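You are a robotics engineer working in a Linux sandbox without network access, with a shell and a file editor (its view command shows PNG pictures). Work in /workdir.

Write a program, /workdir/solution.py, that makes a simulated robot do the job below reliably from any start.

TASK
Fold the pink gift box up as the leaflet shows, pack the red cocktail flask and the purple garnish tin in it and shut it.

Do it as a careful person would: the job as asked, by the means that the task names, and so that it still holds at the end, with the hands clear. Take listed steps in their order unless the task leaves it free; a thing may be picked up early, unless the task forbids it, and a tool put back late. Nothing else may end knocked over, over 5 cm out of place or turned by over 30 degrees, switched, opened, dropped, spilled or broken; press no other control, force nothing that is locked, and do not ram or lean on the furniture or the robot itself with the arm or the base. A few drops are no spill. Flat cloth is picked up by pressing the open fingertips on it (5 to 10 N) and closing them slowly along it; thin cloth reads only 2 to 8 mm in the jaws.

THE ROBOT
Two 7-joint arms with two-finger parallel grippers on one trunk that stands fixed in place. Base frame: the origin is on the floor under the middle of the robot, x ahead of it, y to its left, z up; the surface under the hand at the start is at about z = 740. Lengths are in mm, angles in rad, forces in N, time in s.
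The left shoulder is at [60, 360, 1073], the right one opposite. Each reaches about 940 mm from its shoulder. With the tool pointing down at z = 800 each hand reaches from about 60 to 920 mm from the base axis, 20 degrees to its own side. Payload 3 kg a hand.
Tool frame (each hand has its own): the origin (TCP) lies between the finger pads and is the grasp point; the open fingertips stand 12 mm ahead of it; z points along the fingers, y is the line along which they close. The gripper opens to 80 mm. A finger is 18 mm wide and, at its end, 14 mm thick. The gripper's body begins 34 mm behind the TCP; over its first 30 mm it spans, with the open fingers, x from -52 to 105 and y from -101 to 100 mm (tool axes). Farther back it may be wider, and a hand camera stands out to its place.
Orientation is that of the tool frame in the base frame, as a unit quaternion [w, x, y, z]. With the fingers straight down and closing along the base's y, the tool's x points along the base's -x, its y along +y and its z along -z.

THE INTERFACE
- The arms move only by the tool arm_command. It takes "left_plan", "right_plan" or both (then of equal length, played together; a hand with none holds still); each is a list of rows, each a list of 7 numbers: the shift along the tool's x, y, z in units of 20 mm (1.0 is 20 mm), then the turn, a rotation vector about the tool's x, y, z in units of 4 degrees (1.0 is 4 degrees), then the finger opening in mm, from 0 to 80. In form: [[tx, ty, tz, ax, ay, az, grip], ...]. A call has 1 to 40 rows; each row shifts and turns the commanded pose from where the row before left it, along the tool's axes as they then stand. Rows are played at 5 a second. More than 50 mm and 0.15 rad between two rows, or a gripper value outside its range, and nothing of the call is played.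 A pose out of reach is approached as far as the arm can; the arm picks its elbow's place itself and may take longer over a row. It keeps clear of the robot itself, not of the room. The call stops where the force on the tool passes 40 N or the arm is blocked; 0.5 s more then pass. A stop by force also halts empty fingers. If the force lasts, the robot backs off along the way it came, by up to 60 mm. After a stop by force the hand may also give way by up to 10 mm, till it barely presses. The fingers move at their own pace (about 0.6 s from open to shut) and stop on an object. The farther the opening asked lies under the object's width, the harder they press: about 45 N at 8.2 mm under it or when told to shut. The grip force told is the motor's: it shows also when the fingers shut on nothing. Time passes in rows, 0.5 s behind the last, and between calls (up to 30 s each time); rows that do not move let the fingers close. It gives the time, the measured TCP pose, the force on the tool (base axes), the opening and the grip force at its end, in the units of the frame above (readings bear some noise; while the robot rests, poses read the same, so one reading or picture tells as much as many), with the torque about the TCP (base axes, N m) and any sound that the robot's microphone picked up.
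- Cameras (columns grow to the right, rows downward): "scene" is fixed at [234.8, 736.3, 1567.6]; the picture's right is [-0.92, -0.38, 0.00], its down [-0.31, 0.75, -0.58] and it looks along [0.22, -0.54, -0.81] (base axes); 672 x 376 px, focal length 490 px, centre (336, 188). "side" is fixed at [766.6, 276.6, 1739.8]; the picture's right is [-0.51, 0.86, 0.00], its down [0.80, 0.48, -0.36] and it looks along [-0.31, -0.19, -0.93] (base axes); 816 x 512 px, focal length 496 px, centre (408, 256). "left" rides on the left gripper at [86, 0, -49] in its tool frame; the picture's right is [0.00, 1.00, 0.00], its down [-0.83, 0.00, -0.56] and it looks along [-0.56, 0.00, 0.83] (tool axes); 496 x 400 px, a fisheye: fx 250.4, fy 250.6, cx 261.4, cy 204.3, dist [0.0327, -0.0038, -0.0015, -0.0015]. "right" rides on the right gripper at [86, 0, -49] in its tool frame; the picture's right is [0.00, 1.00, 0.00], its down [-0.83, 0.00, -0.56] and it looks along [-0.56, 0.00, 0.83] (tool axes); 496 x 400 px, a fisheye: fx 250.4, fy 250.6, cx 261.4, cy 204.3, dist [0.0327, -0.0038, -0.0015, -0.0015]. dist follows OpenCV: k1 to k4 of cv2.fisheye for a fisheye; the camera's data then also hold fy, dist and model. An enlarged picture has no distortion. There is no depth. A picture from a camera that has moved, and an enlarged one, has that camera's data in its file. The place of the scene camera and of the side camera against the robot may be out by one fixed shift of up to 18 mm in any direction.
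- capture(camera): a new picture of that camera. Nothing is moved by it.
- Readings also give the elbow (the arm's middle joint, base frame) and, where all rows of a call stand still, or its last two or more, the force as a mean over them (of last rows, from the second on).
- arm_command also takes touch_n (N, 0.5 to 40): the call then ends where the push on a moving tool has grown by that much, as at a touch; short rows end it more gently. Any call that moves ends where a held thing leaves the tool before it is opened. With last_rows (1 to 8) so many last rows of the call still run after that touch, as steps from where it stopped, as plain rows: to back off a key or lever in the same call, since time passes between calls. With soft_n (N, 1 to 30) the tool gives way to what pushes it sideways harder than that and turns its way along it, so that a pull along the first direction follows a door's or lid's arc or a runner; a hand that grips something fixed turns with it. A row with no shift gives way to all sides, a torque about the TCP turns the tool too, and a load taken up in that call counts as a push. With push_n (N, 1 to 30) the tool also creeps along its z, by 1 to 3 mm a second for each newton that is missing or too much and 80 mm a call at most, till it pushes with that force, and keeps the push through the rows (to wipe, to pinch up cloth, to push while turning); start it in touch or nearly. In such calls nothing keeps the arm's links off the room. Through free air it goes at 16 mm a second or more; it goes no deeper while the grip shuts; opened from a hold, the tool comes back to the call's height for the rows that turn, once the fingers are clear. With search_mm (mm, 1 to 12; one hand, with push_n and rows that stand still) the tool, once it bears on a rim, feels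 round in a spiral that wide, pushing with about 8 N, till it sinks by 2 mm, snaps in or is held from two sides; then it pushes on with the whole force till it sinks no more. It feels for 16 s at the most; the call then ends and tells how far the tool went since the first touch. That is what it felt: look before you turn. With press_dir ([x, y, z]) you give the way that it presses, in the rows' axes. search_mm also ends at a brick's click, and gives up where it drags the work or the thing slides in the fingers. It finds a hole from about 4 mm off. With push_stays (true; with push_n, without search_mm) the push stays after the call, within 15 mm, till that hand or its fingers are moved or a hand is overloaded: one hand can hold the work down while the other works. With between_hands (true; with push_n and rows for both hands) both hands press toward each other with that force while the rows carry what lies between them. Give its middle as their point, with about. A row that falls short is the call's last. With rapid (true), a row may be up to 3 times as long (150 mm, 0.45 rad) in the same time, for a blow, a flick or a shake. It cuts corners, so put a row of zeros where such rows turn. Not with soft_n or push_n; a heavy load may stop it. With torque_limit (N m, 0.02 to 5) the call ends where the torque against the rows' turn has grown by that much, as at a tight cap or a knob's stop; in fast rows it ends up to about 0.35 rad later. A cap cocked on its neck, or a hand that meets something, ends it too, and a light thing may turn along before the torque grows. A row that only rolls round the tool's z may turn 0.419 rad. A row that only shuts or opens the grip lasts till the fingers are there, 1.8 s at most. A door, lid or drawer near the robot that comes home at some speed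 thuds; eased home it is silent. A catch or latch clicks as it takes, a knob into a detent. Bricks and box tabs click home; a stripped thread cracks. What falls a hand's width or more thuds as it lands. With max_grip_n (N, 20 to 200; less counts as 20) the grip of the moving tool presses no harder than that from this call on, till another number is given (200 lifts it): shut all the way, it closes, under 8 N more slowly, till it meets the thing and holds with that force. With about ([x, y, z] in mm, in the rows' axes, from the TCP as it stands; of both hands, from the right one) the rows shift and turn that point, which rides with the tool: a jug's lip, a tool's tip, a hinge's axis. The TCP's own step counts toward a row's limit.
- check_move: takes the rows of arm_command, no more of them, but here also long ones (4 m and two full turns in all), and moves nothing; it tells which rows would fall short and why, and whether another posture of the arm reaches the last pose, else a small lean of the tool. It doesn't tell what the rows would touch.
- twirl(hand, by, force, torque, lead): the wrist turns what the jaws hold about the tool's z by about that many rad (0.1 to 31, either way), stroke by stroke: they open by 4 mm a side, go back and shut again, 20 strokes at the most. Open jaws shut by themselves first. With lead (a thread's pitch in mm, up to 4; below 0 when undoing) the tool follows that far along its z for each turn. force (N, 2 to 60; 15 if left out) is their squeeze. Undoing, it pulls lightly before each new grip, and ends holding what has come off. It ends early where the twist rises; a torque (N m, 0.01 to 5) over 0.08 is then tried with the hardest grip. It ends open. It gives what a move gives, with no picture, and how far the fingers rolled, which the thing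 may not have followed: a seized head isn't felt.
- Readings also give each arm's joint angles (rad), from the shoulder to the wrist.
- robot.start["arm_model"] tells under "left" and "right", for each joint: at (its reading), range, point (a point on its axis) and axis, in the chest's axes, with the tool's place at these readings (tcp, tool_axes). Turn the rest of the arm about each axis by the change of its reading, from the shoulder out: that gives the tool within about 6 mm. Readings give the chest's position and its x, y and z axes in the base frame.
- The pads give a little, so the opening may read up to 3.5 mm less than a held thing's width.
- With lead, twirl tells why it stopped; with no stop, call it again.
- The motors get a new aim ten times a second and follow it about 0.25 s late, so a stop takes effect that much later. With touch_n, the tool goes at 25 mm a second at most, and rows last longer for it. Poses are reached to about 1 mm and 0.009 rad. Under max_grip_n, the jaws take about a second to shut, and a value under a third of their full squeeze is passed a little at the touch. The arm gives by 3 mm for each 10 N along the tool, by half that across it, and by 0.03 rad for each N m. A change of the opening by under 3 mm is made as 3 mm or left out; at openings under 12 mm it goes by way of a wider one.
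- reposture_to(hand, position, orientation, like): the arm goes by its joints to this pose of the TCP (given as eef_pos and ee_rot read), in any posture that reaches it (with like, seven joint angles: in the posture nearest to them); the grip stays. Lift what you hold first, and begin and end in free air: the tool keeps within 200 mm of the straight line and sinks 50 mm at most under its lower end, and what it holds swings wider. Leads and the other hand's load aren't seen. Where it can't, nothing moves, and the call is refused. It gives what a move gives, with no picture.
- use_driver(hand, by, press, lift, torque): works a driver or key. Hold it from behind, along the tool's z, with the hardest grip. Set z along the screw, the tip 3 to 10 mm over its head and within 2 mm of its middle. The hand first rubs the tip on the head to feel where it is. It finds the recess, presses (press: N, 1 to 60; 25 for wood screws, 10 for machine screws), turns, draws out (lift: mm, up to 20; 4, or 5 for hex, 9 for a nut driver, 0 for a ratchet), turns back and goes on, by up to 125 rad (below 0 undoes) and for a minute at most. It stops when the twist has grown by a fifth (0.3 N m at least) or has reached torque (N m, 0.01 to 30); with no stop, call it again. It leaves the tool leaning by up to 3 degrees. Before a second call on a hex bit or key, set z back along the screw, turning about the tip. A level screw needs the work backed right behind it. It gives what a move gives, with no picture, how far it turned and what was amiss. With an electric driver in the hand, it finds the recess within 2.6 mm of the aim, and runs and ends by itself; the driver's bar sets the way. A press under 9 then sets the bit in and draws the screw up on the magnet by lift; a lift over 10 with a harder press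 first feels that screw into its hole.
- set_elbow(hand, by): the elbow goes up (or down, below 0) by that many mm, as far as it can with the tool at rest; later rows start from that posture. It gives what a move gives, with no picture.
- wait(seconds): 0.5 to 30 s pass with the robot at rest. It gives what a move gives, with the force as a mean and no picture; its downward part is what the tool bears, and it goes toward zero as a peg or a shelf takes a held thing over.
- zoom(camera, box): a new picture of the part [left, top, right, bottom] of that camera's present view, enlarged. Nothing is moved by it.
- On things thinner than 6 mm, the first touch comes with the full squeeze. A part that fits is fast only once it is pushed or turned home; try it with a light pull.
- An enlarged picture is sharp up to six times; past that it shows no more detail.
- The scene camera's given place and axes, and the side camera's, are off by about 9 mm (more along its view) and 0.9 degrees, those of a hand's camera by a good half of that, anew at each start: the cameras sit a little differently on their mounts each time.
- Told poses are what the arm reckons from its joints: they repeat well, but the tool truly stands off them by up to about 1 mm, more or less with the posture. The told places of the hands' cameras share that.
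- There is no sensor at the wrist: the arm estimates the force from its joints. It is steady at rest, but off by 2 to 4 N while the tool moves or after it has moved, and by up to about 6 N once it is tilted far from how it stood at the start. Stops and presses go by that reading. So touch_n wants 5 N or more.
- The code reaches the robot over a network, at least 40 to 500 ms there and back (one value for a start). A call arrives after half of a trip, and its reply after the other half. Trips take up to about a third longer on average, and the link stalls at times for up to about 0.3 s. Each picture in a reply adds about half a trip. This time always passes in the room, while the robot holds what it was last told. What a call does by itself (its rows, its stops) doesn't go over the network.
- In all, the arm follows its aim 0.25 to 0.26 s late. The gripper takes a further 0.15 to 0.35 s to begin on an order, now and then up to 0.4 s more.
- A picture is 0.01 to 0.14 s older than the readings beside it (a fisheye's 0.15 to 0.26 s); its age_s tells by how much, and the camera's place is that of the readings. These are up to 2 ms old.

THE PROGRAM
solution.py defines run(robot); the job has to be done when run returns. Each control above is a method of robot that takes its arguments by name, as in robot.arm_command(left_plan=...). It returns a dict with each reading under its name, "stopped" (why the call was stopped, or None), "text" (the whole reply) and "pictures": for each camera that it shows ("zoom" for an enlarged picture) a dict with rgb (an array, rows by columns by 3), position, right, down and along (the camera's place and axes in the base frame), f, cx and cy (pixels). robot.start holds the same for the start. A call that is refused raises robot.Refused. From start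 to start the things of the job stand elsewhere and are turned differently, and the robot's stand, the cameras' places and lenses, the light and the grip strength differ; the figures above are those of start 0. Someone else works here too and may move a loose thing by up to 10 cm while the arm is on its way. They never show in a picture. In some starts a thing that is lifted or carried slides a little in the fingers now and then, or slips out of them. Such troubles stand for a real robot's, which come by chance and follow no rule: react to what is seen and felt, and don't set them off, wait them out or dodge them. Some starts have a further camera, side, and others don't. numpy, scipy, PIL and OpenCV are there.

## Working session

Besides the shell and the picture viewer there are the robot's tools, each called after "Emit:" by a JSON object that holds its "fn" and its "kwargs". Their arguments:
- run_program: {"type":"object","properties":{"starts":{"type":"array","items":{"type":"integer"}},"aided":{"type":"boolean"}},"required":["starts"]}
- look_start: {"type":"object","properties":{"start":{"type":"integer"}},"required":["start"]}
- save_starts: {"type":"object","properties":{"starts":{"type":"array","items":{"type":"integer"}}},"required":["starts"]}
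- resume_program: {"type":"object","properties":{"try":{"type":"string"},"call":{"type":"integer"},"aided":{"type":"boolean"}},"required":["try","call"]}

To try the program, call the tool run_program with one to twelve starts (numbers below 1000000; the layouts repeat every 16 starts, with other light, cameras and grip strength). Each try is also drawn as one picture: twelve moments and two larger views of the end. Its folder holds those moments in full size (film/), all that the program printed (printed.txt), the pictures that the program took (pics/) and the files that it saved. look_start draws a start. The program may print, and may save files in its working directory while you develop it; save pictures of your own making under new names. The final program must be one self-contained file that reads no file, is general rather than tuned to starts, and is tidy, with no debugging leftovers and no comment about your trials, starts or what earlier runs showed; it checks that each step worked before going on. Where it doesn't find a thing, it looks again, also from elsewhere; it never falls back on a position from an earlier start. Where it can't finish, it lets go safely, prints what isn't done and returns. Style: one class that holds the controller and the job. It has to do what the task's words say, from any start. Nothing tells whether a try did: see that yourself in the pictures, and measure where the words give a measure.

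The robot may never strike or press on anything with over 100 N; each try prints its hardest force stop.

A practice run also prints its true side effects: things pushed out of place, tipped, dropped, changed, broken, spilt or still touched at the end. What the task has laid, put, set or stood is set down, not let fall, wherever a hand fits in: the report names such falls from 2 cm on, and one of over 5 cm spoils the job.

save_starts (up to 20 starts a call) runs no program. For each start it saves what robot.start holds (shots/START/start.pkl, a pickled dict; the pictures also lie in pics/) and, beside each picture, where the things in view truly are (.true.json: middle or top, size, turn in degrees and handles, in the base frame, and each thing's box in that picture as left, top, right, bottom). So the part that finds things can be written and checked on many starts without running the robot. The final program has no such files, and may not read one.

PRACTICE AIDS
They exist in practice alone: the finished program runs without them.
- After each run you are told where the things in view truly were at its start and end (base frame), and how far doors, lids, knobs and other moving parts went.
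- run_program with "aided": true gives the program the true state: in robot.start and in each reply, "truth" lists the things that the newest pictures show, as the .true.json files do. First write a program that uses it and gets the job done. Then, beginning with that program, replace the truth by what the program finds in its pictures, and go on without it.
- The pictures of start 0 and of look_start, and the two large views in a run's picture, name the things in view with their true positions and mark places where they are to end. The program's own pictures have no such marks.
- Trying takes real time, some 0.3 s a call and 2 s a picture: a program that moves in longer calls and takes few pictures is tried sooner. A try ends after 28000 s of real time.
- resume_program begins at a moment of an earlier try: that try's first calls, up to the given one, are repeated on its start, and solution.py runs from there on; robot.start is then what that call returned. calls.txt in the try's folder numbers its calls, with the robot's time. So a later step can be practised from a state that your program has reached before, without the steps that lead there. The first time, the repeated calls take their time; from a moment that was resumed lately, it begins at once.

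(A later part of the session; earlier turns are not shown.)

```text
truly, parts that move: pink gift box right side turns from 90 (shut) to 0 (open) degrees: -0 at the start, -0 to 126.6 on the way, 90.1 at the end; pink gift box right front ear turns from 90 (shut) to 0 (open) degrees: -0 at the start, -0 to 138 on the way, 89.6 at the end; pink gift box front wall turns from 90 (shut) to 0 (open) degrees: -0 at the start, -0.8 to 90.5 on the way, 89.5 at the end; pink gift box lid flap turns from 90 (shut) to 0 (open) degrees: 0 at the start, 0 to 114.6 on the way, 87.4 at the end; pink gift box wall top turns from 90 (shut) to 0 (open) degrees: -0 at the start, -0.1 to 98 on the way, 89.9 at the end; pink gift box right back ear turns from 90 (shut) to 0 (open) degrees: 0 at the start, 0 to 141.4 on the way, 89.5 at the end; pink gift box back wall turns from 90 (shut) to 0 (open) degrees: -0 at the start, -2.2 to 90.5 on the way, 88.1 at the end; pink gift box inner wall turns from 90 (shut) to 0 (open) degrees: -0 at the start, -0 to 108.5 on the way, 89.3 at the end
The box is folded, packed and shut.

start 167: the program ran to its end; ended at 1025 s after 610 calls; force stops 0; side effects: none; picture: runs/086_start167/film.png
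truly, at the start (base frame, mm): pink gift box middle [638.0, 234.0, 741.0], turned 161.0 degrees; red cocktail flask middle [784.0, -68.0, 749.0], turned -30.0 degrees; pink gift box inside top [638.0, 232.0, 743.0], turned 161.0 degrees; purple garnish tin middle [594.0, -173.0, 748.0], turned -81.0 degrees; pink gift box lid flap middle [540.0, -60.0, 741.0], turned to 0.0 degrees (shut 90.0, open 0.0); pink gift box front wall middle [673.0, 336.0, 741.0], turned to -0.0 degrees (shut 90.0, open 0.0); pink gift box right front ear middle [575.0, 368.0, 741.0], turned to -0.0 degrees (shut 90.0, open 0.0); pink gift box wall top middle [682.0, 365.0, 741.0], turned to -0.0 degrees (shut 90.0, open 0.0); pink gift box inner wall middle [691.0, 393.0, 741.0], turned to -0.0 degrees (shut 90.0, open 0.0); pink gift box right side middle [540.0, 266.0, 741.0], turned to -0.0 degrees (shut 90.0, open 0.0); pink gift box left front ear middle [770.0, 303.0, 741.0], turned to -0.0 degrees (shut 90.0, open 0.0); pink gift box left side middle [736.0, 201.0, 741.0], turned to -0.0 degrees (shut 90.0, open 0.0); pink gift box lid middle [571.0, 33.0, 741.0], turned to -0.0 degrees (shut 90.0, open 0.0); pink gift box back wall middle [604.0, 131.0, 741.0], turned to -0.0 degrees (shut 90.0, open 0.0); pink gift box right back ear middle [506.0, 164.0, 741.0], turned to 0.0 degrees (shut 90.0, open 0.0); pink gift box right lid wing middle [482.0, 59.0, 741.0], turned to 0.0 degrees (shut 90.0, open 0.0)
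truly, at the end (base frame, mm): pink gift box middle [601.0, 177.0, 741.0], turned -179.0 degrees; red cocktail flask middle [597.0, 199.0, 752.0], turned -89.0 degrees; pink gift box inside top [601.0, 175.0, 743.0], turned -179.0 degrees; purple garnish tin middle [601.0, 141.0, 751.0], turned -155.0 degrees; pink gift box wall top middle [600.0, 255.0, 795.0], turned to 89.4 degrees (shut 90.0, open 0.0); pink gift box right front ear middle [553.0, 255.0, 768.0], turned to 89.6 degrees (shut 90.0, open 0.0); pink gift box front wall middle [600.0, 259.0, 768.0], turned to 89.5 degrees (shut 90.0, open 0.0); pink gift box lid flap middle [600.0, 247.0, 776.0], turned to 88.3 degrees (shut 90.0, open 0.0); pink gift box inner wall middle [600.0, 252.0, 768.0], turned to 89.9 degrees (shut 90.0, open 0.0); pink gift box right back ear middle [555.0, 98.0, 768.0], turned to 89.5 degrees (shut 90.0, open 0.0); pink gift box back wall middle [603.0, 94.0, 768.0], turned to 87.5 degrees (shut 90.0, open 0.0); pink gift box left front ear middle [648.0, 256.0, 768.0], turned to 89.6 degrees (shut 90.0, open 0.0); pink gift box right lid wing middle [529.0, 172.0, 776.0], turned to 90.3 degrees (shut 90.0, open 0.0); pink gift box right side middle [525.0, 176.0, 768.0], turned to 90.0 degrees (shut 90.0, open 0.0); pink gift box left back ear middle [650.0, 99.0, 768.0], turned to 89.4 degrees (shut 90.0, open 0.0); pink gift box lid middle [601.0, 170.0, 796.0], turned to 91.3 degrees (shut 90.0, open 0.0)
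truly, parts that move: pink gift box lid flap turns from 90 (shut) to 0 (open) degrees: 0 at the start, 0 to 116.1 on the way, 88.3 at the end; pink gift box front wall turns from 90 (shut) to 0 (open) degrees: -0 at the start, -0.7 to 90.5 on the way, 89.5 at the end; pink gift box right front ear turns from 90 (shut) to 0 (open) degrees: -0 at the start, -0 to 135.5 on the way, 89.6 at the end; pink gift box wall top turns from 90 (shut) to 0 (open) degrees: -0 at the start, -0.1 to 97.6 on the way, 89.4 at the end; pink gift box inner wall turns from 90 (shut) to 0 (open) degrees: -0 at the start, -0 to 102.6 on the way, 89.9 at the end; pink gift box right side turns from 90 (shut) to 0 (open) degrees: -0 at the start, -0 to 126.5 on the way, 90 at the end; pink gift box left front ear turns from 90 (shut) to 0 (open) degrees: -0 at the start, -0 to 138.1 on the way, 89.6 at the end; pink gift box left side turns from 90 (shut) to 0 (open) degrees: -0 at the start, -0 to 132.8 on the way, 89.2 at the end
The box is folded, packed and shut.
```

```bash
cd /workdir; ls runs/086_start163 | head; grep -n -i "stop\|force" runs/086_start163/calls.txt | head; grep -n "suppress\|insist" solution.py; sed -n 491,502p solution.py; sed -n 1127,1196p solution.py
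```

```text
calls.txt
film
film.png
pics
printed.txt
solution.py
6:from contextlib import contextmanager, nullcontext, suppress
618:            with suppress(RuntimeError):
646:            with suppress(RuntimeError):
1128:    def insist(action, *arguments, **options):
1131:            with suppress(RuntimeError):
1136:        self.insist(self.move, 'left', [pose], step=step, rest=3, gradual=True)
1165:        self.insist(self.let_go, 'right')
1166:        self.insist(self.travel, 'right', self.viewpoint('right'))
1174:                self.insist(self.grip, 'left', 40)
1236:                with suppress(RuntimeError):

    def call(self, control, **arguments):
        """Use one of the robot's controls and keep its readings."""
        try:
            reply = getattr(self.robot, control)(**arguments)
        except self.robot.Refused as refusal:
            raise RuntimeError(f'the robot refused: {refusal}') from refusal
        if 'left_eef_pos' in reply:
            self.reading = reply
            self.clicks += sum(line.count('click') for line in reply['text'].splitlines() if line.startswith('heard'))
        return reply

    @staticmethod
    def insist(action, *arguments, **options):
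        """Go on with a move that is stopped as the card gives way between the fingers."""
        for _ in range(3):
            with suppress(RuntimeError):
                return action(*arguments, **options)
        return action(*arguments, **options)

    def squeeze(self, pose, step=4.0):
        self.insist(self.move, 'left', [pose], step=step, rest=3, gradual=True)

    def bend_rim(self):
        """Bend the strip over the front ears. Pushed close to its creases, it gives at the lower one first."""
        way = [self.along_u(u, z, 20, -27.5 - PAD_THICK) for u, z in ((178, 60), (150, 66), (120, 74), (95, 75))]
        self.travel('left', way[0], 55)
        self.move('left', way[1:] + [self.on_strip(0, 0, 14, 20)], step=12)
        self.state.update(rim=50.0, inner=10.0)
        folds = (15, 14, 20), (30, 14, 20), (45, 14, 16), (60, 13, 5), (75, 12, -6), (88, 11, -14)
        self.move('left', [self.on_strip(rim, 10, *rest) for rim, *rest in folds], step=3, turn=0.07, rest=10)
        folds = (72, 10, 18, 0), (68, 10, 22, 20), (68, 12, 38, 20)
        self.move('left', [self.on_strip(*fold) for fold in folds], step=5, turn=0.1, rest=1)
        # drawing back eases the front wall off the ears, which would else stand under the strip
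        folds = (68, 12, 31, 20), (75, 14, 29, 20), (85, 17, 30, 20)
        self.move('left', [self.on_strip(*fold) for fold in folds], step=4, rest=1)

    def catch_strip(self):
        """Stand the front wall up again and bring a finger over the strip, which is bent already."""
        way = [self.along_u(u, z, lean, 40) for u, z, lean in ((150, 36, 32), (112, 38, 34), (87, 46, 42))]
        self.travel('left', way[0])
        self.move('left', way[1:], step=8, rest=1)
        self.squeeze((*self.along_u(87, 46, 42, 28), 56.0), 2)

    def lock_tabs(self):
        """Squeeze the inner wall against the front wall and press it down until its tabs click."""
        for fold in ((92, 23, 38, 16, 3), (92, 38, 41, 12, 1), (92, 53, 42, 7, 0)):
            self.squeeze(self.on_strip(*fold))
        self.state.update(rim=55.0, inner=45.0)
        self.holder = None
        self.insist(self.let_go, 'right')
        self.insist(self.travel, 'right', self.viewpoint('right'))
        for firmness in (2, 5, 8):      # leaning inward, the fingers lift the tabs as they drag over the base
            self.squeeze(self.on_strip(95, 62, 45, -16, 0))
            for radius, lean, gap in ((44, -16, -firmness), (43, -6, -firmness), (42, 0, -2)):
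                self.squeeze(self.on_strip(70, 110, radius, lean, gap), 2)
            if self.width('left') < 12:
                self.squeeze(self.along_u(78.1, 1, 0, 0), 2)    # the palm presses the tabs into their slots
            if self.clicks:     # free of the fingers, the inner wall can sink the rest of the way
                self.insist(self.grip, 'left', 40)
                self.rise('left', 3)
                self.squeeze(self.along_u(77, 0, 0, 0), 2)
                walls = [part(kind, sv) for kind in ('side', 'front ear') for sv in (1, -1)]
                self.state.update(dict.fromkeys([*STRIP, *walls], 90.0))
                return
        raise RuntimeError('the tabs do not click')

    def roll_front(self):
        """Roll the inner wall over the front ears and lock it."""
        self.clamp('right')
        self.clicks = 0
        try:
            if self.state['rim'] + self.state['inner'] < 65:
                self.bend_rim()
            else:
                self.catch_strip()
            self.lock_tabs()
        except RuntimeError:
            self.opening['left'] = 80.0     # or the strip, springing back, would cling to the fingers
            raise
        self.rise('left', 100)
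        self.look('left', 'front')
```

View /workdir/runs/086_start163/film.png

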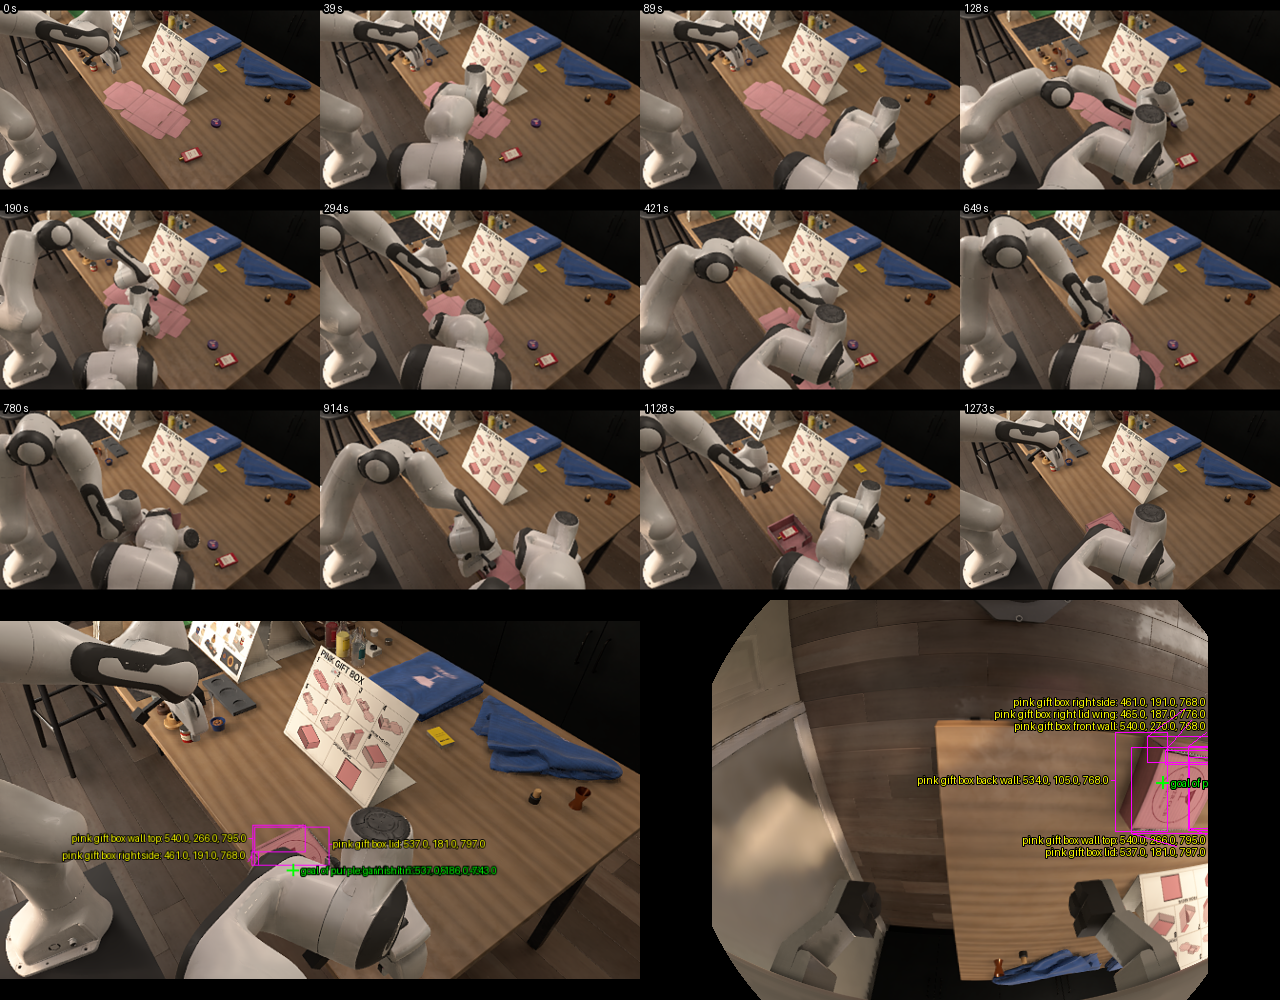

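Emit:
{"fn": "run_program", "kwargs": {"starts": [168,169,170,171,172,173,174,175,176,177,178,179]}}

```text
start 168: the program ran to its end; ended at 996 s after 625 calls; force stops 0; side effects: none; picture: runs/087_start168/film.png
truly, at the start (base frame, mm): pink gift box middle [571.0, 160.0, 741.0], turned -150.0 degrees; red cocktail flask middle [535.0, -191.0, 749.0], turned -138.0 degrees; pink gift box inside top [572.0, 158.0, 743.0], turned -150.0 degrees; purple garnish tin middle [853.0, -189.0, 748.0], turned 52.0 degrees; pink gift box right lid wing middle [599.0, -72.0, 741.0], turned to 0.0 degrees (shut 90.0, open 0.0); pink gift box wall top middle [501.0, 279.0, 741.0], turned to -0.0 degrees (shut 90.0, open 0.0); pink gift box front wall middle [516.0, 253.0, 741.0], turned to -0.0 degrees (shut 90.0, open 0.0); pink gift box inner wall middle [486.0, 305.0, 741.0], turned to -0.0 degrees (shut 90.0, open 0.0); pink gift box lid flap middle [727.0, -107.0, 741.0], turned to 0.0 degrees (shut 90.0, open 0.0); pink gift box right front ear middle [428.0, 201.0, 741.0], turned to -0.0 degrees (shut 90.0, open 0.0); pink gift box left front ear middle [606.0, 305.0, 741.0], turned to -0.0 degrees (shut 90.0, open 0.0); pink gift box right back ear middle [536.0, 15.0, 741.0], turned to 0.0 degrees (shut 90.0, open 0.0); pink gift box lid middle [677.0, -22.0, 741.0], turned to 0.0 degrees (shut 90.0, open 0.0); pink gift box right side middle [482.0, 108.0, 741.0], turned to -0.0 degrees (shut 90.0, open 0.0); pink gift box left side middle [660.0, 212.0, 741.0], turned to -0.0 degrees (shut 90.0, open 0.0); pink gift box back wall middle [625.0, 66.0, 741.0], turned to -0.0 degrees (shut 90.0, open 0.0)
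truly, at the end (base frame, mm): pink gift box middle [500.0, 179.0, 741.0], turned -178.0 degrees; red cocktail flask middle [499.0, 200.0, 752.0], turned -88.0 degrees; pink gift box inside top [500.0, 178.0, 743.0], turned -178.0 degrees; purple garnish tin middle [502.0, 139.0, 751.0], turned -37.0 degrees; pink gift box wall top middle [498.0, 258.0, 795.0], turned to 90.5 degrees (shut 90.0, open 0.0); pink gift box front wall middle [498.0, 261.0, 768.0], turned to 89.5 degrees (shut 90.0, open 0.0); pink gift box right front ear middle [450.0, 256.0, 768.0], turned to 89.6 degrees (shut 90.0, open 0.0); pink gift box lid flap middle [498.0, 250.0, 774.0], turned to 87.7 degrees (shut 90.0, open 0.0); pink gift box inner wall middle [498.0, 254.0, 768.0], turned to 88.8 degrees (shut 90.0, open 0.0); pink gift box left front ear middle [545.0, 259.0, 768.0], turned to 89.6 degrees (shut 90.0, open 0.0); pink gift box right back ear middle [455.0, 100.0, 768.0], turned to 89.5 degrees (shut 90.0, open 0.0); pink gift box back wall middle [502.0, 97.0, 768.0], turned to 87.6 degrees (shut 90.0, open 0.0); red oak chip tin middle [495.0, 770.0, 763.0], turned -90.0 degrees; pink gift box left back ear middle [550.0, 102.0, 768.0], turned to 89.4 degrees (shut 90.0, open 0.0); pink gift box lid middle [500.0, 172.0, 795.0], turned to 92.0 degrees (shut 90.0, open 0.0); blue almond dish middle [600.0, 765.0, 754.0], turned -90.0 degrees
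truly, parts that move: pink gift box right lid wing turns from 90 (shut) to 0 (open) degrees: 0 at the start, -0.4 to 153.8 on the way, 91.4 at the end; pink gift box wall top turns from 90 (shut) to 0 (open) degrees: -0 at the start, -0.8 to 97.3 on the way, 90.5 at the end; pink gift box front wall turns from 90 (shut) to 0 (open) degrees: -0 at the start, -2.6 to 90.5 on the way, 89.5 at the end; pink gift box inner wall turns from 90 (shut) to 0 (open) degrees: -0 at the start, -0.6 to 108.8 on the way, 88.8 at the end; pink gift box lid flap turns from 90 (shut) to 0 (open) degrees: 0 at the start, 0 to 113.4 on the way, 87.7 at the end; pink gift box right front ear turns from 90 (shut) to 0 (open) degrees: -0 at the start, -0 to 139.8 on the way, 89.6 at the end; pink gift box left front ear turns from 90 (shut) to 0 (open) degrees: -0 at the start, -0 to 140.6 on the way, 89.6 at the end; pink gift box right back ear turns from 90 (shut) to 0 (open) degrees: 0 at the start, 0 to 140.4 on the way, 89.5 at the end
The box is folded, packed and shut.

start 169: the program ran to its end; ended at 1090 s after 555 calls; force stops 0; side effects: none; picture: runs/087_start169/film.png
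truly, at the start (base frame, mm): pink gift box middle [596.0, 134.0, 741.0], turned 168.0 degrees; red cocktail flask middle [683.0, -238.0, 749.0], turned 111.0 degrees; pink gift box inside top [596.0, 132.0, 743.0], turned 168.0 degrees; purple garnish tin middle [574.0, -295.0, 748.0], turned -170.0 degrees; pink gift box front wall middle [619.0, 240.0, 741.0], turned to -0.0 degrees (shut 90.0, open 0.0); pink gift box left front ear middle [719.0, 217.0, 741.0], turned to -0.0 degrees (shut 90.0, open 0.0); pink gift box left side middle [697.0, 112.0, 741.0], turned to -0.0 degrees (shut 90.0, open 0.0); pink gift box wall top middle [625.0, 269.0, 741.0], turned to -0.0 degrees (shut 90.0, open 0.0); pink gift box inner wall middle [632.0, 298.0, 741.0], turned to -0.0 degrees (shut 90.0, open 0.0); pink gift box lid flap middle [530.0, -168.0, 741.0], turned to 0.0 degrees (shut 90.0, open 0.0); pink gift box right front ear middle [518.0, 261.0, 741.0], turned to -0.0 degrees (shut 90.0, open 0.0); pink gift box right side middle [495.0, 156.0, 741.0], turned to -0.0 degrees (shut 90.0, open 0.0); pink gift box back wall middle [573.0, 28.0, 741.0], turned to -0.0 degrees (shut 90.0, open 0.0); pink gift box left back ear middle [674.0, 7.0, 741.0], turned to 0.0 degrees (shut 90.0, open 0.0); leaflet middle [880.0, 310.0, 873.0], turned -88.0 degrees; pink gift box right back ear middle [472.0, 51.0, 741.0], turned to 0.0 degrees (shut 90.0, open 0.0)
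truly, at the end (base frame, mm): pink gift box middle [548.0, 193.0, 741.0], turned 178.0 degrees; red cocktail flask middle [546.0, 215.0, 752.0], turned 88.0 degrees; pink gift box inside top [548.0, 191.0, 743.0], turned 178.0 degrees; purple garnish tin middle [546.0, 154.0, 751.0], turned 97.0 degrees; red oak chip tin middle [545.0, 670.0, 763.0], turned -90.0 degrees; pink gift box wall top middle [551.0, 272.0, 795.0], turned to 90.1 degrees (shut 90.0, open 0.0); pink gift box right front ear middle [504.0, 273.0, 768.0], turned to 89.6 degrees (shut 90.0, open 0.0); pink gift box front wall middle [551.0, 275.0, 768.0], turned to 89.5 degrees (shut 90.0, open 0.0); pink gift box lid flap middle [551.0, 263.0, 776.0], turned to 88.4 degrees (shut 90.0, open 0.0); pink gift box inner wall middle [551.0, 268.0, 768.0], turned to 89.1 degrees (shut 90.0, open 0.0); pink gift box left front ear middle [598.0, 270.0, 768.0], turned to 89.6 degrees (shut 90.0, open 0.0); blue almond dish middle [650.0, 665.0, 754.0], turned -90.0 degrees; oak smoker top middle [542.0, 763.0, 759.0], turned -90.0 degrees; pink gift box right back ear middle [498.0, 116.0, 768.0], turned to 89.5 degrees (shut 90.0, open 0.0); pink gift box back wall middle [545.0, 110.0, 768.0], turned to 87.5 degrees (shut 90.0, open 0.0); pink gift box right lid wing middle [476.0, 192.0, 776.0], turned to 88.9 degrees (shut 90.0, open 0.0)
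truly, parts that move: pink gift box front wall turns from 90 (shut) to 0 (open) degrees: -0 at the start, -1.1 to 90.5 on the way, 89.5 at the end; pink gift box left front ear turns from 90 (shut) to 0 (open) degrees: -0 at the start, -0.2 to 139.5 on the way, 89.6 at the end; pink gift box left side turns from 90 (shut) to 0 (open) degrees: -0 at the start, -0 to 134.4 on the way, 89.2 at the end; pink gift box wall top turns from 90 (shut) to 0 (open) degrees: -0 at the start, -0.1 to 98.1 on the way, 90.1 at the end; pink gift box inner wall turns from 90 (shut) to 0 (open) degrees: -0 at the start, -0 to 108.4 on the way, 89.1 at the end; pink gift box lid flap turns from 90 (shut) to 0 (open) degrees: 0 at the start, 0 to 115 on the way, 88.4 at the end; pink gift box right front ear turns from 90 (shut) to 0 (open) degrees: -0 at the start, -0 to 142 on the way, 89.6 at the end; pink gift box right side turns from 90 (shut) to 0 (open) degrees: -0 at the start, -0 to 126.8 on the way, 89.7 at the end
The box is folded, packed and shut.

start 170: the program ran to its end; ended at 939 s after 552 calls; force stops 0; side effects: none; picture: runs/087_start170/film.png
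truly, at the start (base frame, mm): pink gift box middle [651.0, 149.0, 741.0], turned -165.0 degrees; red cocktail flask middle [637.0, -246.0, 749.0], turned -106.0 degrees; pink gift box inside top [651.0, 147.0, 743.0], turned -165.0 degrees; purple garnish tin middle [806.0, -267.0, 748.0], turned 112.0 degrees; pink gift box right front ear middle [524.0, 226.0, 741.0], turned to -0.0 degrees (shut 90.0, open 0.0); pink gift box right side middle [551.0, 122.0, 741.0], turned to -0.0 degrees (shut 90.0, open 0.0); pink gift box front wall middle [623.0, 254.0, 741.0], turned to -0.0 degrees (shut 90.0, open 0.0); pink gift box wall top middle [615.0, 282.0, 741.0], turned to -0.0 degrees (shut 90.0, open 0.0); pink gift box inner wall middle [607.0, 311.0, 741.0], turned to -0.0 degrees (shut 90.0, open 0.0); pink gift box right back ear middle [579.0, 18.0, 741.0], turned to 0.0 degrees (shut 90.0, open 0.0); pink gift box back wall middle [679.0, 44.0, 741.0], turned to -0.0 degrees (shut 90.0, open 0.0); pink gift box left front ear middle [723.0, 280.0, 741.0], turned to -0.0 degrees (shut 90.0, open 0.0); pink gift box left side middle [751.0, 176.0, 741.0], turned to -0.0 degrees (shut 90.0, open 0.0); pink gift box right lid wing middle [618.0, -82.0, 741.0], turned to 0.0 degrees (shut 90.0, open 0.0); pink gift box lid flap middle [731.0, -150.0, 741.0], turned to 0.0 degrees (shut 90.0, open 0.0); pink gift box left back ear middle [778.0, 72.0, 741.0], turned to 0.0 degrees (shut 90.0, open 0.0)
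truly, at the end (base frame, mm): pink gift box middle [541.0, 203.0, 741.0], turned -176.0 degrees; red cocktail flask middle [536.0, 222.0, 752.0], turned -86.0 degrees; pink gift box inside top [541.0, 201.0, 743.0], turned -176.0 degrees; purple garnish tin middle [544.0, 165.0, 751.0], turned 29.0 degrees; pink gift box wall top middle [534.0, 281.0, 794.0], turned to 91.5 degrees (shut 90.0, open 0.0); pink gift box right front ear middle [487.0, 277.0, 768.0], turned to 89.6 degrees (shut 90.0, open 0.0); pink gift box front wall middle [534.0, 284.0, 768.0], turned to 89.5 degrees (shut 90.0, open 0.0); pink gift box lid flap middle [535.0, 273.0, 773.0], turned to 87.6 degrees (shut 90.0, open 0.0); pink gift box inner wall middle [535.0, 277.0, 768.0], turned to 87.8 degrees (shut 90.0, open 0.0); red oak chip tin middle [545.0, 720.0, 763.0], turned -90.0 degrees; pink gift box left front ear middle [582.0, 284.0, 768.0], turned to 89.6 degrees (shut 90.0, open 0.0); pink gift box lid middle [541.0, 195.0, 795.0], turned to 92.0 degrees (shut 90.0, open 0.0); pink gift box right back ear middle [499.0, 121.0, 768.0], turned to 89.5 degrees (shut 90.0, open 0.0); pink gift box right lid wing middle [469.0, 193.0, 775.0], turned to 91.0 degrees (shut 90.0, open 0.0); pink gift box right side middle [464.0, 197.0, 768.0], turned to 89.9 degrees (shut 90.0, open 0.0); blue almond dish middle [650.0, 715.0, 754.0], turned -90.0 degrees
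truly, parts that move: pink gift box right front ear turns from 90 (shut) to 0 (open) degrees: -0 at the start, -0 to 135 on the way, 89.6 at the end; pink gift box right side turns from 90 (shut) to 0 (open) degrees: -0 at the start, -0 to 126.7 on the way, 89.9 at the end; pink gift box front wall turns from 90 (shut) to 0 (open) degrees: -0 at the start, -0.4 to 90.5 on the way, 89.5 at the end; pink gift box wall top turns from 90 (shut) to 0 (open) degrees: -0 at the start, -0 to 97 on the way, 91.5 at the end; pink gift box inner wall turns from 90 (shut) to 0 (open) degrees: -0 at the start, -0 to 106.6 on the way, 87.8 at the end; pink gift box right back ear turns from 90 (shut) to 0 (open) degrees: 0 at the start, 0 to 141.6 on the way, 89.5 at the end; pink gift box back wall turns from 90 (shut) to 0 (open) degrees: -0 at the start, -2.3 to 90.5 on the way, 87.6 at the end; pink gift box left front ear turns from 90 (shut) to 0 (open) degrees: -0 at the start, -0 to 139.2 on the way, 89.6 at the end
The box is folded, packed and shut.

start 171: the program ran to its end; ended at 1137 s after 591 calls; force stops 0; side effects: none; picture: runs/087_start171/film.png
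truly, at the start (base frame, mm): pink gift box middle [550.0, 108.0, 741.0], turned -167.0 degrees; red cocktail flask middle [515.0, -356.0, 749.0], turned -43.0 degrees; pink gift box inside top [551.0, 107.0, 743.0], turned -167.0 degrees; purple garnish tin middle [734.0, -229.0, 748.0], turned 35.0 degrees; pink gift box left side middle [651.0, 132.0, 741.0], turned to -0.0 degrees (shut 90.0, open 0.0); pink gift box front wall middle [526.0, 214.0, 741.0], turned to -0.0 degrees (shut 90.0, open 0.0); pink gift box back wall middle [575.0, 3.0, 741.0], turned to -0.0 degrees (shut 90.0, open 0.0); pink gift box left front ear middle [626.0, 237.0, 741.0], turned to -0.0 degrees (shut 90.0, open 0.0); pink gift box left back ear middle [675.0, 27.0, 741.0], turned to 0.0 degrees (shut 90.0, open 0.0); pink gift box right side middle [450.0, 85.0, 741.0], turned to -0.0 degrees (shut 90.0, open 0.0); pink gift box wall top middle [519.0, 243.0, 741.0], turned to -0.0 degrees (shut 90.0, open 0.0); pink gift box inner wall middle [512.0, 272.0, 741.0], turned to -0.0 degrees (shut 90.0, open 0.0); pink gift box right front ear middle [425.0, 189.0, 741.0], turned to -0.0 degrees (shut 90.0, open 0.0); pink gift box right back ear middle [475.0, -20.0, 741.0], turned to 0.0 degrees (shut 90.0, open 0.0); pink gift box lid middle [599.0, -97.0, 741.0], turned to 0.0 degrees (shut 90.0, open 0.0); pink gift box left lid wing middle [690.0, -79.0, 741.0], turned to 0.0 degrees (shut 90.0, open 0.0)
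truly, at the end (base frame, mm): pink gift box middle [499.0, 179.0, 741.0], turned -179.0 degrees; red cocktail flask middle [489.0, 200.0, 752.0], turned -88.0 degrees; purple garnish tin middle [497.0, 142.0, 751.0], turned -54.0 degrees; red oak chip tin middle [495.0, 620.0, 763.0], turned -90.0 degrees; blue almond dish middle [600.0, 615.0, 754.0], turned -90.0 degrees; pink gift box wall top middle [497.0, 257.0, 795.0], turned to 90.2 degrees (shut 90.0, open 0.0); oak smoker top middle [492.0, 713.0, 759.0], turned -90.0 degrees; pink gift box front wall middle [497.0, 261.0, 768.0], turned to 89.5 degrees (shut 90.0, open 0.0); small whisky glass middle [600.0, 697.0, 780.0], turned -90.0 degrees; pink gift box lid flap middle [497.0, 249.0, 776.0], turned to 88.4 degrees (shut 90.0, open 0.0); pink gift box inner wall middle [497.0, 253.0, 768.0], turned to 89.0 degrees (shut 90.0, open 0.0); pink gift box left front ear middle [544.0, 258.0, 768.0], turned to 89.6 degrees (shut 90.0, open 0.0); pink gift box right back ear middle [453.0, 99.0, 768.0], turned to 89.5 degrees (shut 90.0, open 0.0); pink gift box back wall middle [501.0, 96.0, 768.0], turned to 87.5 degrees (shut 90.0, open 0.0); pink gift box left back ear middle [548.0, 101.0, 768.0], turned to 89.4 degrees (shut 90.0, open 0.0); pink gift box lid middle [499.0, 172.0, 796.0], turned to 91.2 degrees (shut 90.0, open 0.0)
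truly, parts that move: pink gift box left side turns from 90 (shut) to 0 (open) degrees: -0 at the start, -0 to 133.8 on the way, 89.2 at the end; pink gift box front wall turns from 90 (shut) to 0 (open) degrees: -0 at the start, -1.7 to 90.5 on the way, 89.5 at the end; pink gift box back wall turns from 90 (shut) to 0 (open) degrees: -0 at the start, -2.2 to 90.5 on the way, 87.5 at the end; pink gift box left front ear turns from 90 (shut) to 0 (open) degrees: -0 at the start, -0 to 137.8 on the way, 89.6 at the end; pink gift box left back ear turns from 90 (shut) to 0 (open) degrees: 0 at the start, -0.2 to 141.1 on the way, 89.4 at the end; pink gift box right side turns from 90 (shut) to 0 (open) degrees: -0 at the start, -0 to 126.4 on the way, 89.9 at the end; pink gift box wall top turns from 90 (shut) to 0 (open) degrees: -0 at the start, -0.4 to 97.5 on the way, 90.2 at the end; pink gift box inner wall turns from 90 (shut) to 0 (open) degrees: -0 at the start, -0.3 to 100.3 on the way, 89 at the end
The box is folded, packed and shut.

start 172: the program ran to its end; ended at 961 s after 560 calls; force stops 0; side effects: none; picture: runs/087_start172/film.png
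truly, at the start (base frame, mm): pink gift box middle [540.0, 20.0, 741.0], turned -161.0 degrees; red cocktail flask middle [736.0, -340.0, 749.0], turned 154.0 degrees; pink gift box inside top [541.0, 18.0, 743.0], turned -161.0 degrees; purple garnish tin middle [437.0, -267.0, 748.0], turned 166.0 degrees; pink gift box right front ear middle [408.0, 87.0, 741.0], turned to -0.0 degrees (shut 90.0, open 0.0); pink gift box right lid wing middle [524.0, -213.0, 741.0], turned to 0.0 degrees (shut 90.0, open 0.0); pink gift box right side middle [443.0, -14.0, 741.0], turned to -0.0 degrees (shut 90.0, open 0.0); pink gift box front wall middle [505.0, 122.0, 741.0], turned to -0.0 degrees (shut 90.0, open 0.0); pink gift box wall top middle [495.0, 150.0, 741.0], turned to -0.0 degrees (shut 90.0, open 0.0); pink gift box inner wall middle [485.0, 178.0, 741.0], turned to -0.0 degrees (shut 90.0, open 0.0); pink gift box lid flap middle [643.0, -272.0, 741.0], turned to 0.0 degrees (shut 90.0, open 0.0); pink gift box lid middle [610.0, -179.0, 741.0], turned to 0.0 degrees (shut 90.0, open 0.0); pink gift box right back ear middle [479.0, -115.0, 741.0], turned to 0.0 degrees (shut 90.0, open 0.0); pink gift box left front ear middle [602.0, 156.0, 741.0], turned to -0.0 degrees (shut 90.0, open 0.0); pink gift box back wall middle [576.0, -82.0, 741.0], turned to -0.0 degrees (shut 90.0, open 0.0); pink gift box left side middle [638.0, 54.0, 741.0], turned to -0.0 degrees (shut 90.0, open 0.0)
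truly, at the end (base frame, mm): pink gift box middle [452.0, 160.0, 741.0], turned 178.0 degrees; red cocktail flask middle [452.0, 181.0, 752.0], turned 88.0 degrees; pink gift box inside top [452.0, 158.0, 743.0], turned 178.0 degrees; purple garnish tin middle [450.0, 119.0, 751.0], turned 73.0 degrees; red oak chip tin middle [445.0, 620.0, 763.0], turned -90.0 degrees; blue almond dish middle [550.0, 615.0, 754.0], turned -90.0 degrees; small whisky glass middle [550.0, 697.0, 780.0], turned -90.0 degrees; oak smoker top middle [442.0, 713.0, 759.0], turned -90.0 degrees; pink gift box wall top middle [455.0, 239.0, 795.0], turned to 89.5 degrees (shut 90.0, open 0.0); pink gift box back wall middle [449.0, 77.0, 768.0], turned to 87.6 degrees (shut 90.0, open 0.0); pink gift box left back ear middle [497.0, 80.0, 768.0], turned to 89.4 degrees (shut 90.0, open 0.0); pink gift box right back ear middle [402.0, 84.0, 768.0], turned to 89.5 degrees (shut 90.0, open 0.0); pink gift box front wall middle [455.0, 242.0, 768.0], turned to 89.5 degrees (shut 90.0, open 0.0); pink gift box lid flap middle [455.0, 230.0, 775.0], turned to 88.1 degrees (shut 90.0, open 0.0); pink gift box right front ear middle [408.0, 240.0, 768.0], turned to 89.6 degrees (shut 90.0, open 0.0); pink gift box inner wall middle [455.0, 235.0, 768.0], turned to 89.7 degrees (shut 90.0, open 0.0)
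truly, parts that move: pink gift box right front ear turns from 90 (shut) to 0 (open) degrees: -0 at the start, -0 to 138.4 on the way, 89.6 at the end; pink gift box right lid wing turns from 90 (shut) to 0 (open) degrees: 0 at the start, -0.3 to 154.6 on the way, 90.4 at the end; pink gift box right side turns from 90 (shut) to 0 (open) degrees: -0 at the start, -0 to 126.6 on the way, 90.2 at the end; pink gift box front wall turns from 90 (shut) to 0 (open) degrees: -0 at the start, -0.7 to 90.5 on the way, 89.5 at the end; pink gift box wall top turns from 90 (shut) to 0 (open) degrees: -0 at the start, -0.1 to 98 on the way, 89.5 at the end; pink gift box inner wall turns from 90 (shut) to 0 (open) degrees: -0 at the start, -0 to 104.9 on the way, 89.7 at the end; pink gift box lid flap turns from 90 (shut) to 0 (open) degrees: 0 at the start, 0 to 112.3 on the way, 88.1 at the end; pink gift box lid turns from 90 (shut) to 0 (open) degrees: 0 at the start, -1 to 91.6 on the way, 91.6 at the end
The box is folded, packed and shut.

start 173: the program ran to its end; ended at 984 s after 572 calls; force stops 0; side effects: none; picture: runs/087_start173/film.png
truly, at the start (base frame, mm): pink gift box middle [521.0, 226.0, 741.0], turned 153.0 degrees; red cocktail flask middle [493.0, -211.0, 749.0], turned -21.0 degrees; pink gift box inside top [520.0, 224.0, 743.0], turned 153.0 degrees; purple garnish tin middle [743.0, -183.0, 748.0], turned -46.0 degrees; pink gift box front wall middle [570.0, 323.0, 741.0], turned to -0.0 degrees (shut 90.0, open 0.0); pink gift box wall top middle [583.0, 349.0, 741.0], turned to -0.0 degrees (shut 90.0, open 0.0); pink gift box inner wall middle [596.0, 376.0, 741.0], turned to -0.0 degrees (shut 90.0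, open 0.0); pink gift box right front ear middle [477.0, 368.0, 741.0], turned to -0.0 degrees (shut 90.0, open 0.0); pink gift box left front ear middle [661.0, 276.0, 741.0], turned to -0.0 degrees (shut 90.0, open 0.0); pink gift box right side middle [429.0, 272.0, 741.0], turned to -0.0 degrees (shut 90.0, open 0.0); pink gift box left side middle [614.0, 180.0, 741.0], turned to -0.0 degrees (shut 90.0, open 0.0); leaflet middle [786.0, 434.0, 873.0], turned -86.0 degrees; pink gift box left lid wing middle [508.0, -8.0, 741.0], turned to 0.0 degrees (shut 90.0, open 0.0); pink gift box back wall middle [473.0, 129.0, 741.0], turned to -0.0 degrees (shut 90.0, open 0.0); pink gift box lid flap middle [383.0, -51.0, 741.0], turned to 0.0 degrees (shut 90.0, open 0.0); pink gift box right back ear middle [381.0, 176.0, 741.0], turned to 0.0 degrees (shut 90.0, open 0.0)
truly, at the end (base frame, mm): pink gift box middle [450.0, 171.0, 741.0], turned -178.0 degrees; red cocktail flask middle [446.0, 191.0, 752.0], turned -88.0 degrees; purple garnish tin middle [450.0, 133.0, 751.0], turned -135.0 degrees; pink gift box wall top middle [447.0, 250.0, 795.0], turned to 89.3 degrees (shut 90.0, open 0.0); red oak chip tin middle [445.0, 720.0, 763.0], turned -90.0 degrees; pink gift box front wall middle [447.0, 253.0, 768.0], turned to 89.5 degrees (shut 90.0, open 0.0); pink gift box left front ear middle [494.0, 251.0, 768.0], turned to 89.6 degrees (shut 90.0, open 0.0); blue almond dish middle [550.0, 715.0, 754.0], turned -90.0 degrees; pink gift box lid flap middle [447.0, 241.0, 773.0], turned to 87.5 degrees (shut 90.0, open 0.0); pink gift box inner wall middle [447.0, 246.0, 768.0], turned to 89.9 degrees (shut 90.0, open 0.0); pink gift box right front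 ear middle [400.0, 248.0, 768.0], turned to 89.6 degrees (shut 90.0, open 0.0); pink gift box back wall middle [453.0, 88.0, 768.0], turned to 87.6 degrees (shut 90.0, open 0.0); pink gift box right back ear middle [406.0, 91.0, 768.0], turned to 89.5 degrees (shut 90.0, open 0.0); pink gift box left back ear middle [500.0, 95.0, 768.0], turned to 89.4 degrees (shut 90.0, open 0.0); leaflet middle [786.0, 434.0, 873.0], turned -86.0 degrees; pink gift box lid middle [450.0, 164.0, 795.0], turned to 92.2 degrees (shut 90.0, open 0.0)
truly, parts that move: pink gift box front wall turns from 90 (shut) to 0 (open) degrees: -0 at the start, -0.7 to 90.6 on the way, 89.5 at the end; pink gift box wall top turns from 90 (shut) to 0 (open) degrees: -0 at the start, -0.1 to 97.4 on the way, 89.3 at the end; pink gift box inner wall turns from 90 (shut) to 0 (open) degrees: -0 at the start, -0 to 105.6 on the way, 89.9 at the end; pink gift box right front ear turns from 90 (shut) to 0 (open) degrees: -0 at the start, -0 to 135.6 on the way, 89.6 at the end; pink gift box left front ear turns from 90 (shut) to 0 (open) degrees: -0 at the start, -0 to 139.4 on the way, 89.6 at the end; pink gift box right side turns from 90 (shut) to 0 (open) degrees: -0 at the start, -0 to 126.5 on the way, 89.7 at the end; pink gift box left side turns from 90 (shut) to 0 (open) degrees: -0 at the start, -0 to 131.7 on the way, 89.3 at the end; pink gift box left lid wing turns from 90 (shut) to 0 (open) degrees: 0 at the start, 0 to 153.6 on the way, 91.5 at the end
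The box is folded, packed and shut.

start 174: the program ran to its end; ended at 1052 s after 564 calls; force stops 0; side effects: none; picture: runs/087_start174/film.png
truly, at the start (base frame, mm): pink gift box middle [606.0, 106.0, 741.0], turned 161.0 degrees; red cocktail flask middle [597.0, -326.0, 749.0], turned 54.0 degrees; pink gift box inside top [606.0, 105.0, 743.0], turned 161.0 degrees; purple garnish tin middle [832.0, -369.0, 748.0], turned 38.0 degrees; pink gift box right back ear middle [474.0, 37.0, 741.0], turned to 0.0 degrees (shut 90.0, open 0.0); pink gift box right side middle [508.0, 139.0, 741.0], turned to -0.0 degrees (shut 90.0, open 0.0); pink gift box back wall middle [571.0, 4.0, 741.0], turned to -0.0 degrees (shut 90.0, open 0.0); pink gift box right lid wing middle [450.0, -67.0, 741.0], turned to 0.0 degrees (shut 90.0, open 0.0); pink gift box lid middle [538.0, -94.0, 741.0], turned to 0.0 degrees (shut 90.0, open 0.0); pink gift box right front ear middle [543.0, 241.0, 741.0], turned to -0.0 degrees (shut 90.0, open 0.0); pink gift box left back ear middle [669.0, -29.0, 741.0], turned to 0.0 degrees (shut 90.0, open 0.0); pink gift box lid flap middle [507.0, -187.0, 741.0], turned to 0.0 degrees (shut 90.0, open 0.0); pink gift box front wall middle [641.0, 209.0, 741.0], turned to -0.0 degrees (shut 90.0, open 0.0); pink gift box left side middle [704.0, 73.0, 741.0], turned to -0.0 degrees (shut 90.0, open 0.0); pink gift box left lid wing middle [625.0, -127.0, 741.0], turned to 0.0 degrees (shut 90.0, open 0.0); pink gift box wall top middle [650.0, 237.0, 741.0], turned to -0.0 degrees (shut 90.0, open 0.0)
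truly, at the end (base frame, mm): pink gift box middle [550.0, 191.0, 741.0], turned 180.0 degrees; red cocktail flask middle [546.0, 213.0, 752.0], turned 89.0 degrees; pink gift box inside top [550.0, 190.0, 743.0], turned 180.0 degrees; purple garnish tin middle [546.0, 150.0, 751.0], turned -44.0 degrees; red oak chip tin middle [545.0, 620.0, 763.0], turned -90.0 degrees; pink gift box wall top middle [550.0, 270.0, 795.0], turned to 89.3 degrees (shut 90.0, open 0.0); pink gift box right front ear middle [503.0, 270.0, 768.0], turned to 89.6 degrees (shut 90.0, open 0.0); blue almond dish middle [650.0, 615.0, 754.0], turned -90.0 degrees; pink gift box front wall middle [550.0, 273.0, 768.0], turned to 89.5 degrees (shut 90.0, open 0.0); pink gift box lid flap middle [550.0, 262.0, 774.0], turned to 88.1 degrees (shut 90.0, open 0.0); pink gift box inner wall middle [550.0, 266.0, 768.0], turned to 89.9 degrees (shut 90.0, open 0.0); pink gift box left front ear middle [598.0, 270.0, 768.0], turned to 89.6 degrees (shut 90.0, open 0.0); small whisky glass middle [650.0, 697.0, 780.0], turned -90.0 degrees; pink gift box right back ear middle [502.0, 113.0, 768.0], turned to 89.5 degrees (shut 90.0, open 0.0); pink gift box back wall middle [549.0, 109.0, 768.0], turned to 87.7 degrees (shut 90.0, open 0.0); pink gift box right lid wing middle [478.0, 188.0, 775.0], turned to 91.0 degrees (shut 90.0, open 0.0)
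truly, parts that move: pink gift box right back ear turns from 90 (shut) to 0 (open) degrees: 0 at the start, 0 to 142.2 on the way, 89.5 at the end; pink gift box right side turns from 90 (shut) to 0 (open) degrees: -0 at the start, -0 to 127 on the way, 89.8 at the end; pink gift box back wall turns from 90 (shut) to 0 (open) degrees: -0 at the start, -2.3 to 90.5 on the way, 87.7 at the end; pink gift box right lid wing turns from 90 (shut) to 0 (open) degrees: 0 at the start, -1.6 to 153.3 on the way, 91 at the end; pink gift box lid turns from 90 (shut) to 0 (open) degrees: 0 at the start, -1 to 91.6 on the way, 91.6 at the end; pink gift box right front ear turns from 90 (shut) to 0 (open) degrees: -0 at the start, -0 to 140.5 on the way, 89.6 at the end; pink gift box left back ear turns from 90 (shut) to 0 (open) degrees: 0 at the start, -1 to 140.3 on the way, 89.4 at the end; pink gift box lid flap turns from 90 (shut) to 0 (open) degrees: 0 at the start, 0 to 115.8 on the way, 88.1 at the end
The box is folded, packed and shut.

start 175: the program ran to its end; ended at 1152 s after 596 calls; force stops 0; side effects: none; picture: runs/087_start175/film.png
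truly, at the start (base frame, mm): pink gift box middle [686.0, 156.0, 741.0], turned 12.0 degrees; red cocktail flask middle [829.0, -237.0, 749.0], turned 148.0 degrees; pink gift box inside top [686.0, 158.0, 743.0], turned 12.0 degrees; purple garnish tin middle [604.0, -243.0, 748.0], turned -164.0 degrees; pink gift box left back ear middle [564.0, 241.0, 741.0], turned to 0.0 degrees (shut 90.0, open 0.0); pink gift box left side middle [585.0, 136.0, 741.0], turned to -0.0 degrees (shut 90.0, open 0.0); pink gift box back wall middle [665.0, 263.0, 741.0], turned to -0.0 degrees (shut 90.0, open 0.0); pink gift box left lid wing middle [553.0, 348.0, 741.0], turned to 0.0 degrees (shut 90.0, open 0.0); pink gift box lid middle [644.0, 363.0, 741.0], turned to 0.0 degrees (shut 90.0, open 0.0); pink gift box left front ear middle [607.0, 31.0, 741.0], turned to -0.0 degrees (shut 90.0, open 0.0); pink gift box right back ear middle [766.0, 282.0, 741.0], turned to 0.0 degrees (shut 90.0, open 0.0); pink gift box front wall middle [708.0, 50.0, 741.0], turned to -0.0 degrees (shut 90.0, open 0.0); pink gift box right side middle [788.0, 177.0, 741.0], turned to -0.0 degrees (shut 90.0, open 0.0); pink gift box wall top middle [714.0, 21.0, 741.0], turned to -0.0 degrees (shut 90.0, open 0.0); pink gift box right lid wing middle [734.0, 385.0, 741.0], turned to 0.0 degrees (shut 90.0, open 0.0); pink gift box lid flap middle [625.0, 460.0, 741.0], turned to 0.0 degrees (shut 90.0, open 0.0)
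truly, at the end (base frame, mm): pink gift box middle [604.0, 178.0, 741.0], turned -179.0 degrees; red cocktail flask middle [601.0, 197.0, 752.0], turned 90.0 degrees; pink gift box inside top [604.0, 176.0, 743.0], turned -179.0 degrees; purple garnish tin middle [602.0, 140.0, 751.0], turned 107.0 degrees; red oak chip tin middle [595.0, 620.0, 763.0], turned -90.0 degrees; pink gift box wall top middle [603.0, 256.0, 795.0], turned to 90.2 degrees (shut 90.0, open 0.0); pink gift box right front ear middle [555.0, 256.0, 768.0], turned to 89.6 degrees (shut 90.0, open 0.0); oak smoker top middle [592.0, 713.0, 759.0], turned -90.0 degrees; pink gift box front wall middle [603.0, 260.0, 768.0], turned to 89.5 degrees (shut 90.0, open 0.0); blue almond dish middle [700.0, 615.0, 754.0], turned -90.0 degrees; pink gift box lid flap middle [603.0, 248.0, 773.0], turned to 88.1 degrees (shut 90.0, open 0.0); pink gift box inner wall middle [603.0, 253.0, 768.0], turned to 89.1 degrees (shut 90.0, open 0.0); pink gift box right back ear middle [557.0, 99.0, 768.0], turned to 89.5 degrees (shut 90.0, open 0.0); pink gift box back wall middle [605.0, 96.0, 768.0], turned to 88.2 degrees (shut 90.0, open 0.0); pink gift box left front ear middle [650.0, 257.0, 768.0], turned to 89.6 degrees (shut 90.0, open 0.0); small whisky glass middle [700.0, 697.0, 780.0], turned -90.0 degrees
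truly, parts that move: pink gift box left back ear turns from 90 (shut) to 0 (open) degrees: 0 at the start, 0 to 140.5 on the way, 89.5 at the end; pink gift box left side turns from 90 (shut) to 0 (open) degrees: -0 at the start, -0 to 126.6 on the way, 89.3 at the end; pink gift box back wall turns from 90 (shut) to 0 (open) degrees: -0 at the start, -2.2 to 90.5 on the way, 88.2 at the end; pink gift box left lid wing turns from 90 (shut) to 0 (open) degrees: 0 at the start, 0 to 154.2 on the way, 92.1 at the end; pink gift box lid turns from 90 (shut) to 0 (open) degrees: 0 at the start, -1 to 91.7 on the way, 91.7 at the end; pink gift box left front ear turns from 90 (shut) to 0 (open) degrees: -0 at the start, -0 to 142.8 on the way, 89.6 at the end; pink gift box right back ear turns from 90 (shut) to 0 (open) degrees: 0 at the start, 0 to 136.6 on the way, 89.5 at the end; pink gift box front wall turns from 90 (shut) to 0 (open) degrees: -0 at the start, -2.1 to 90.8 on the way, 89.5 at the end
The box is folded, packed and shut.

start 176: the program ran to its end; ended at 1177 s after 708 calls; force stops 0; side effects: none; picture: runs/087_start176/film.png
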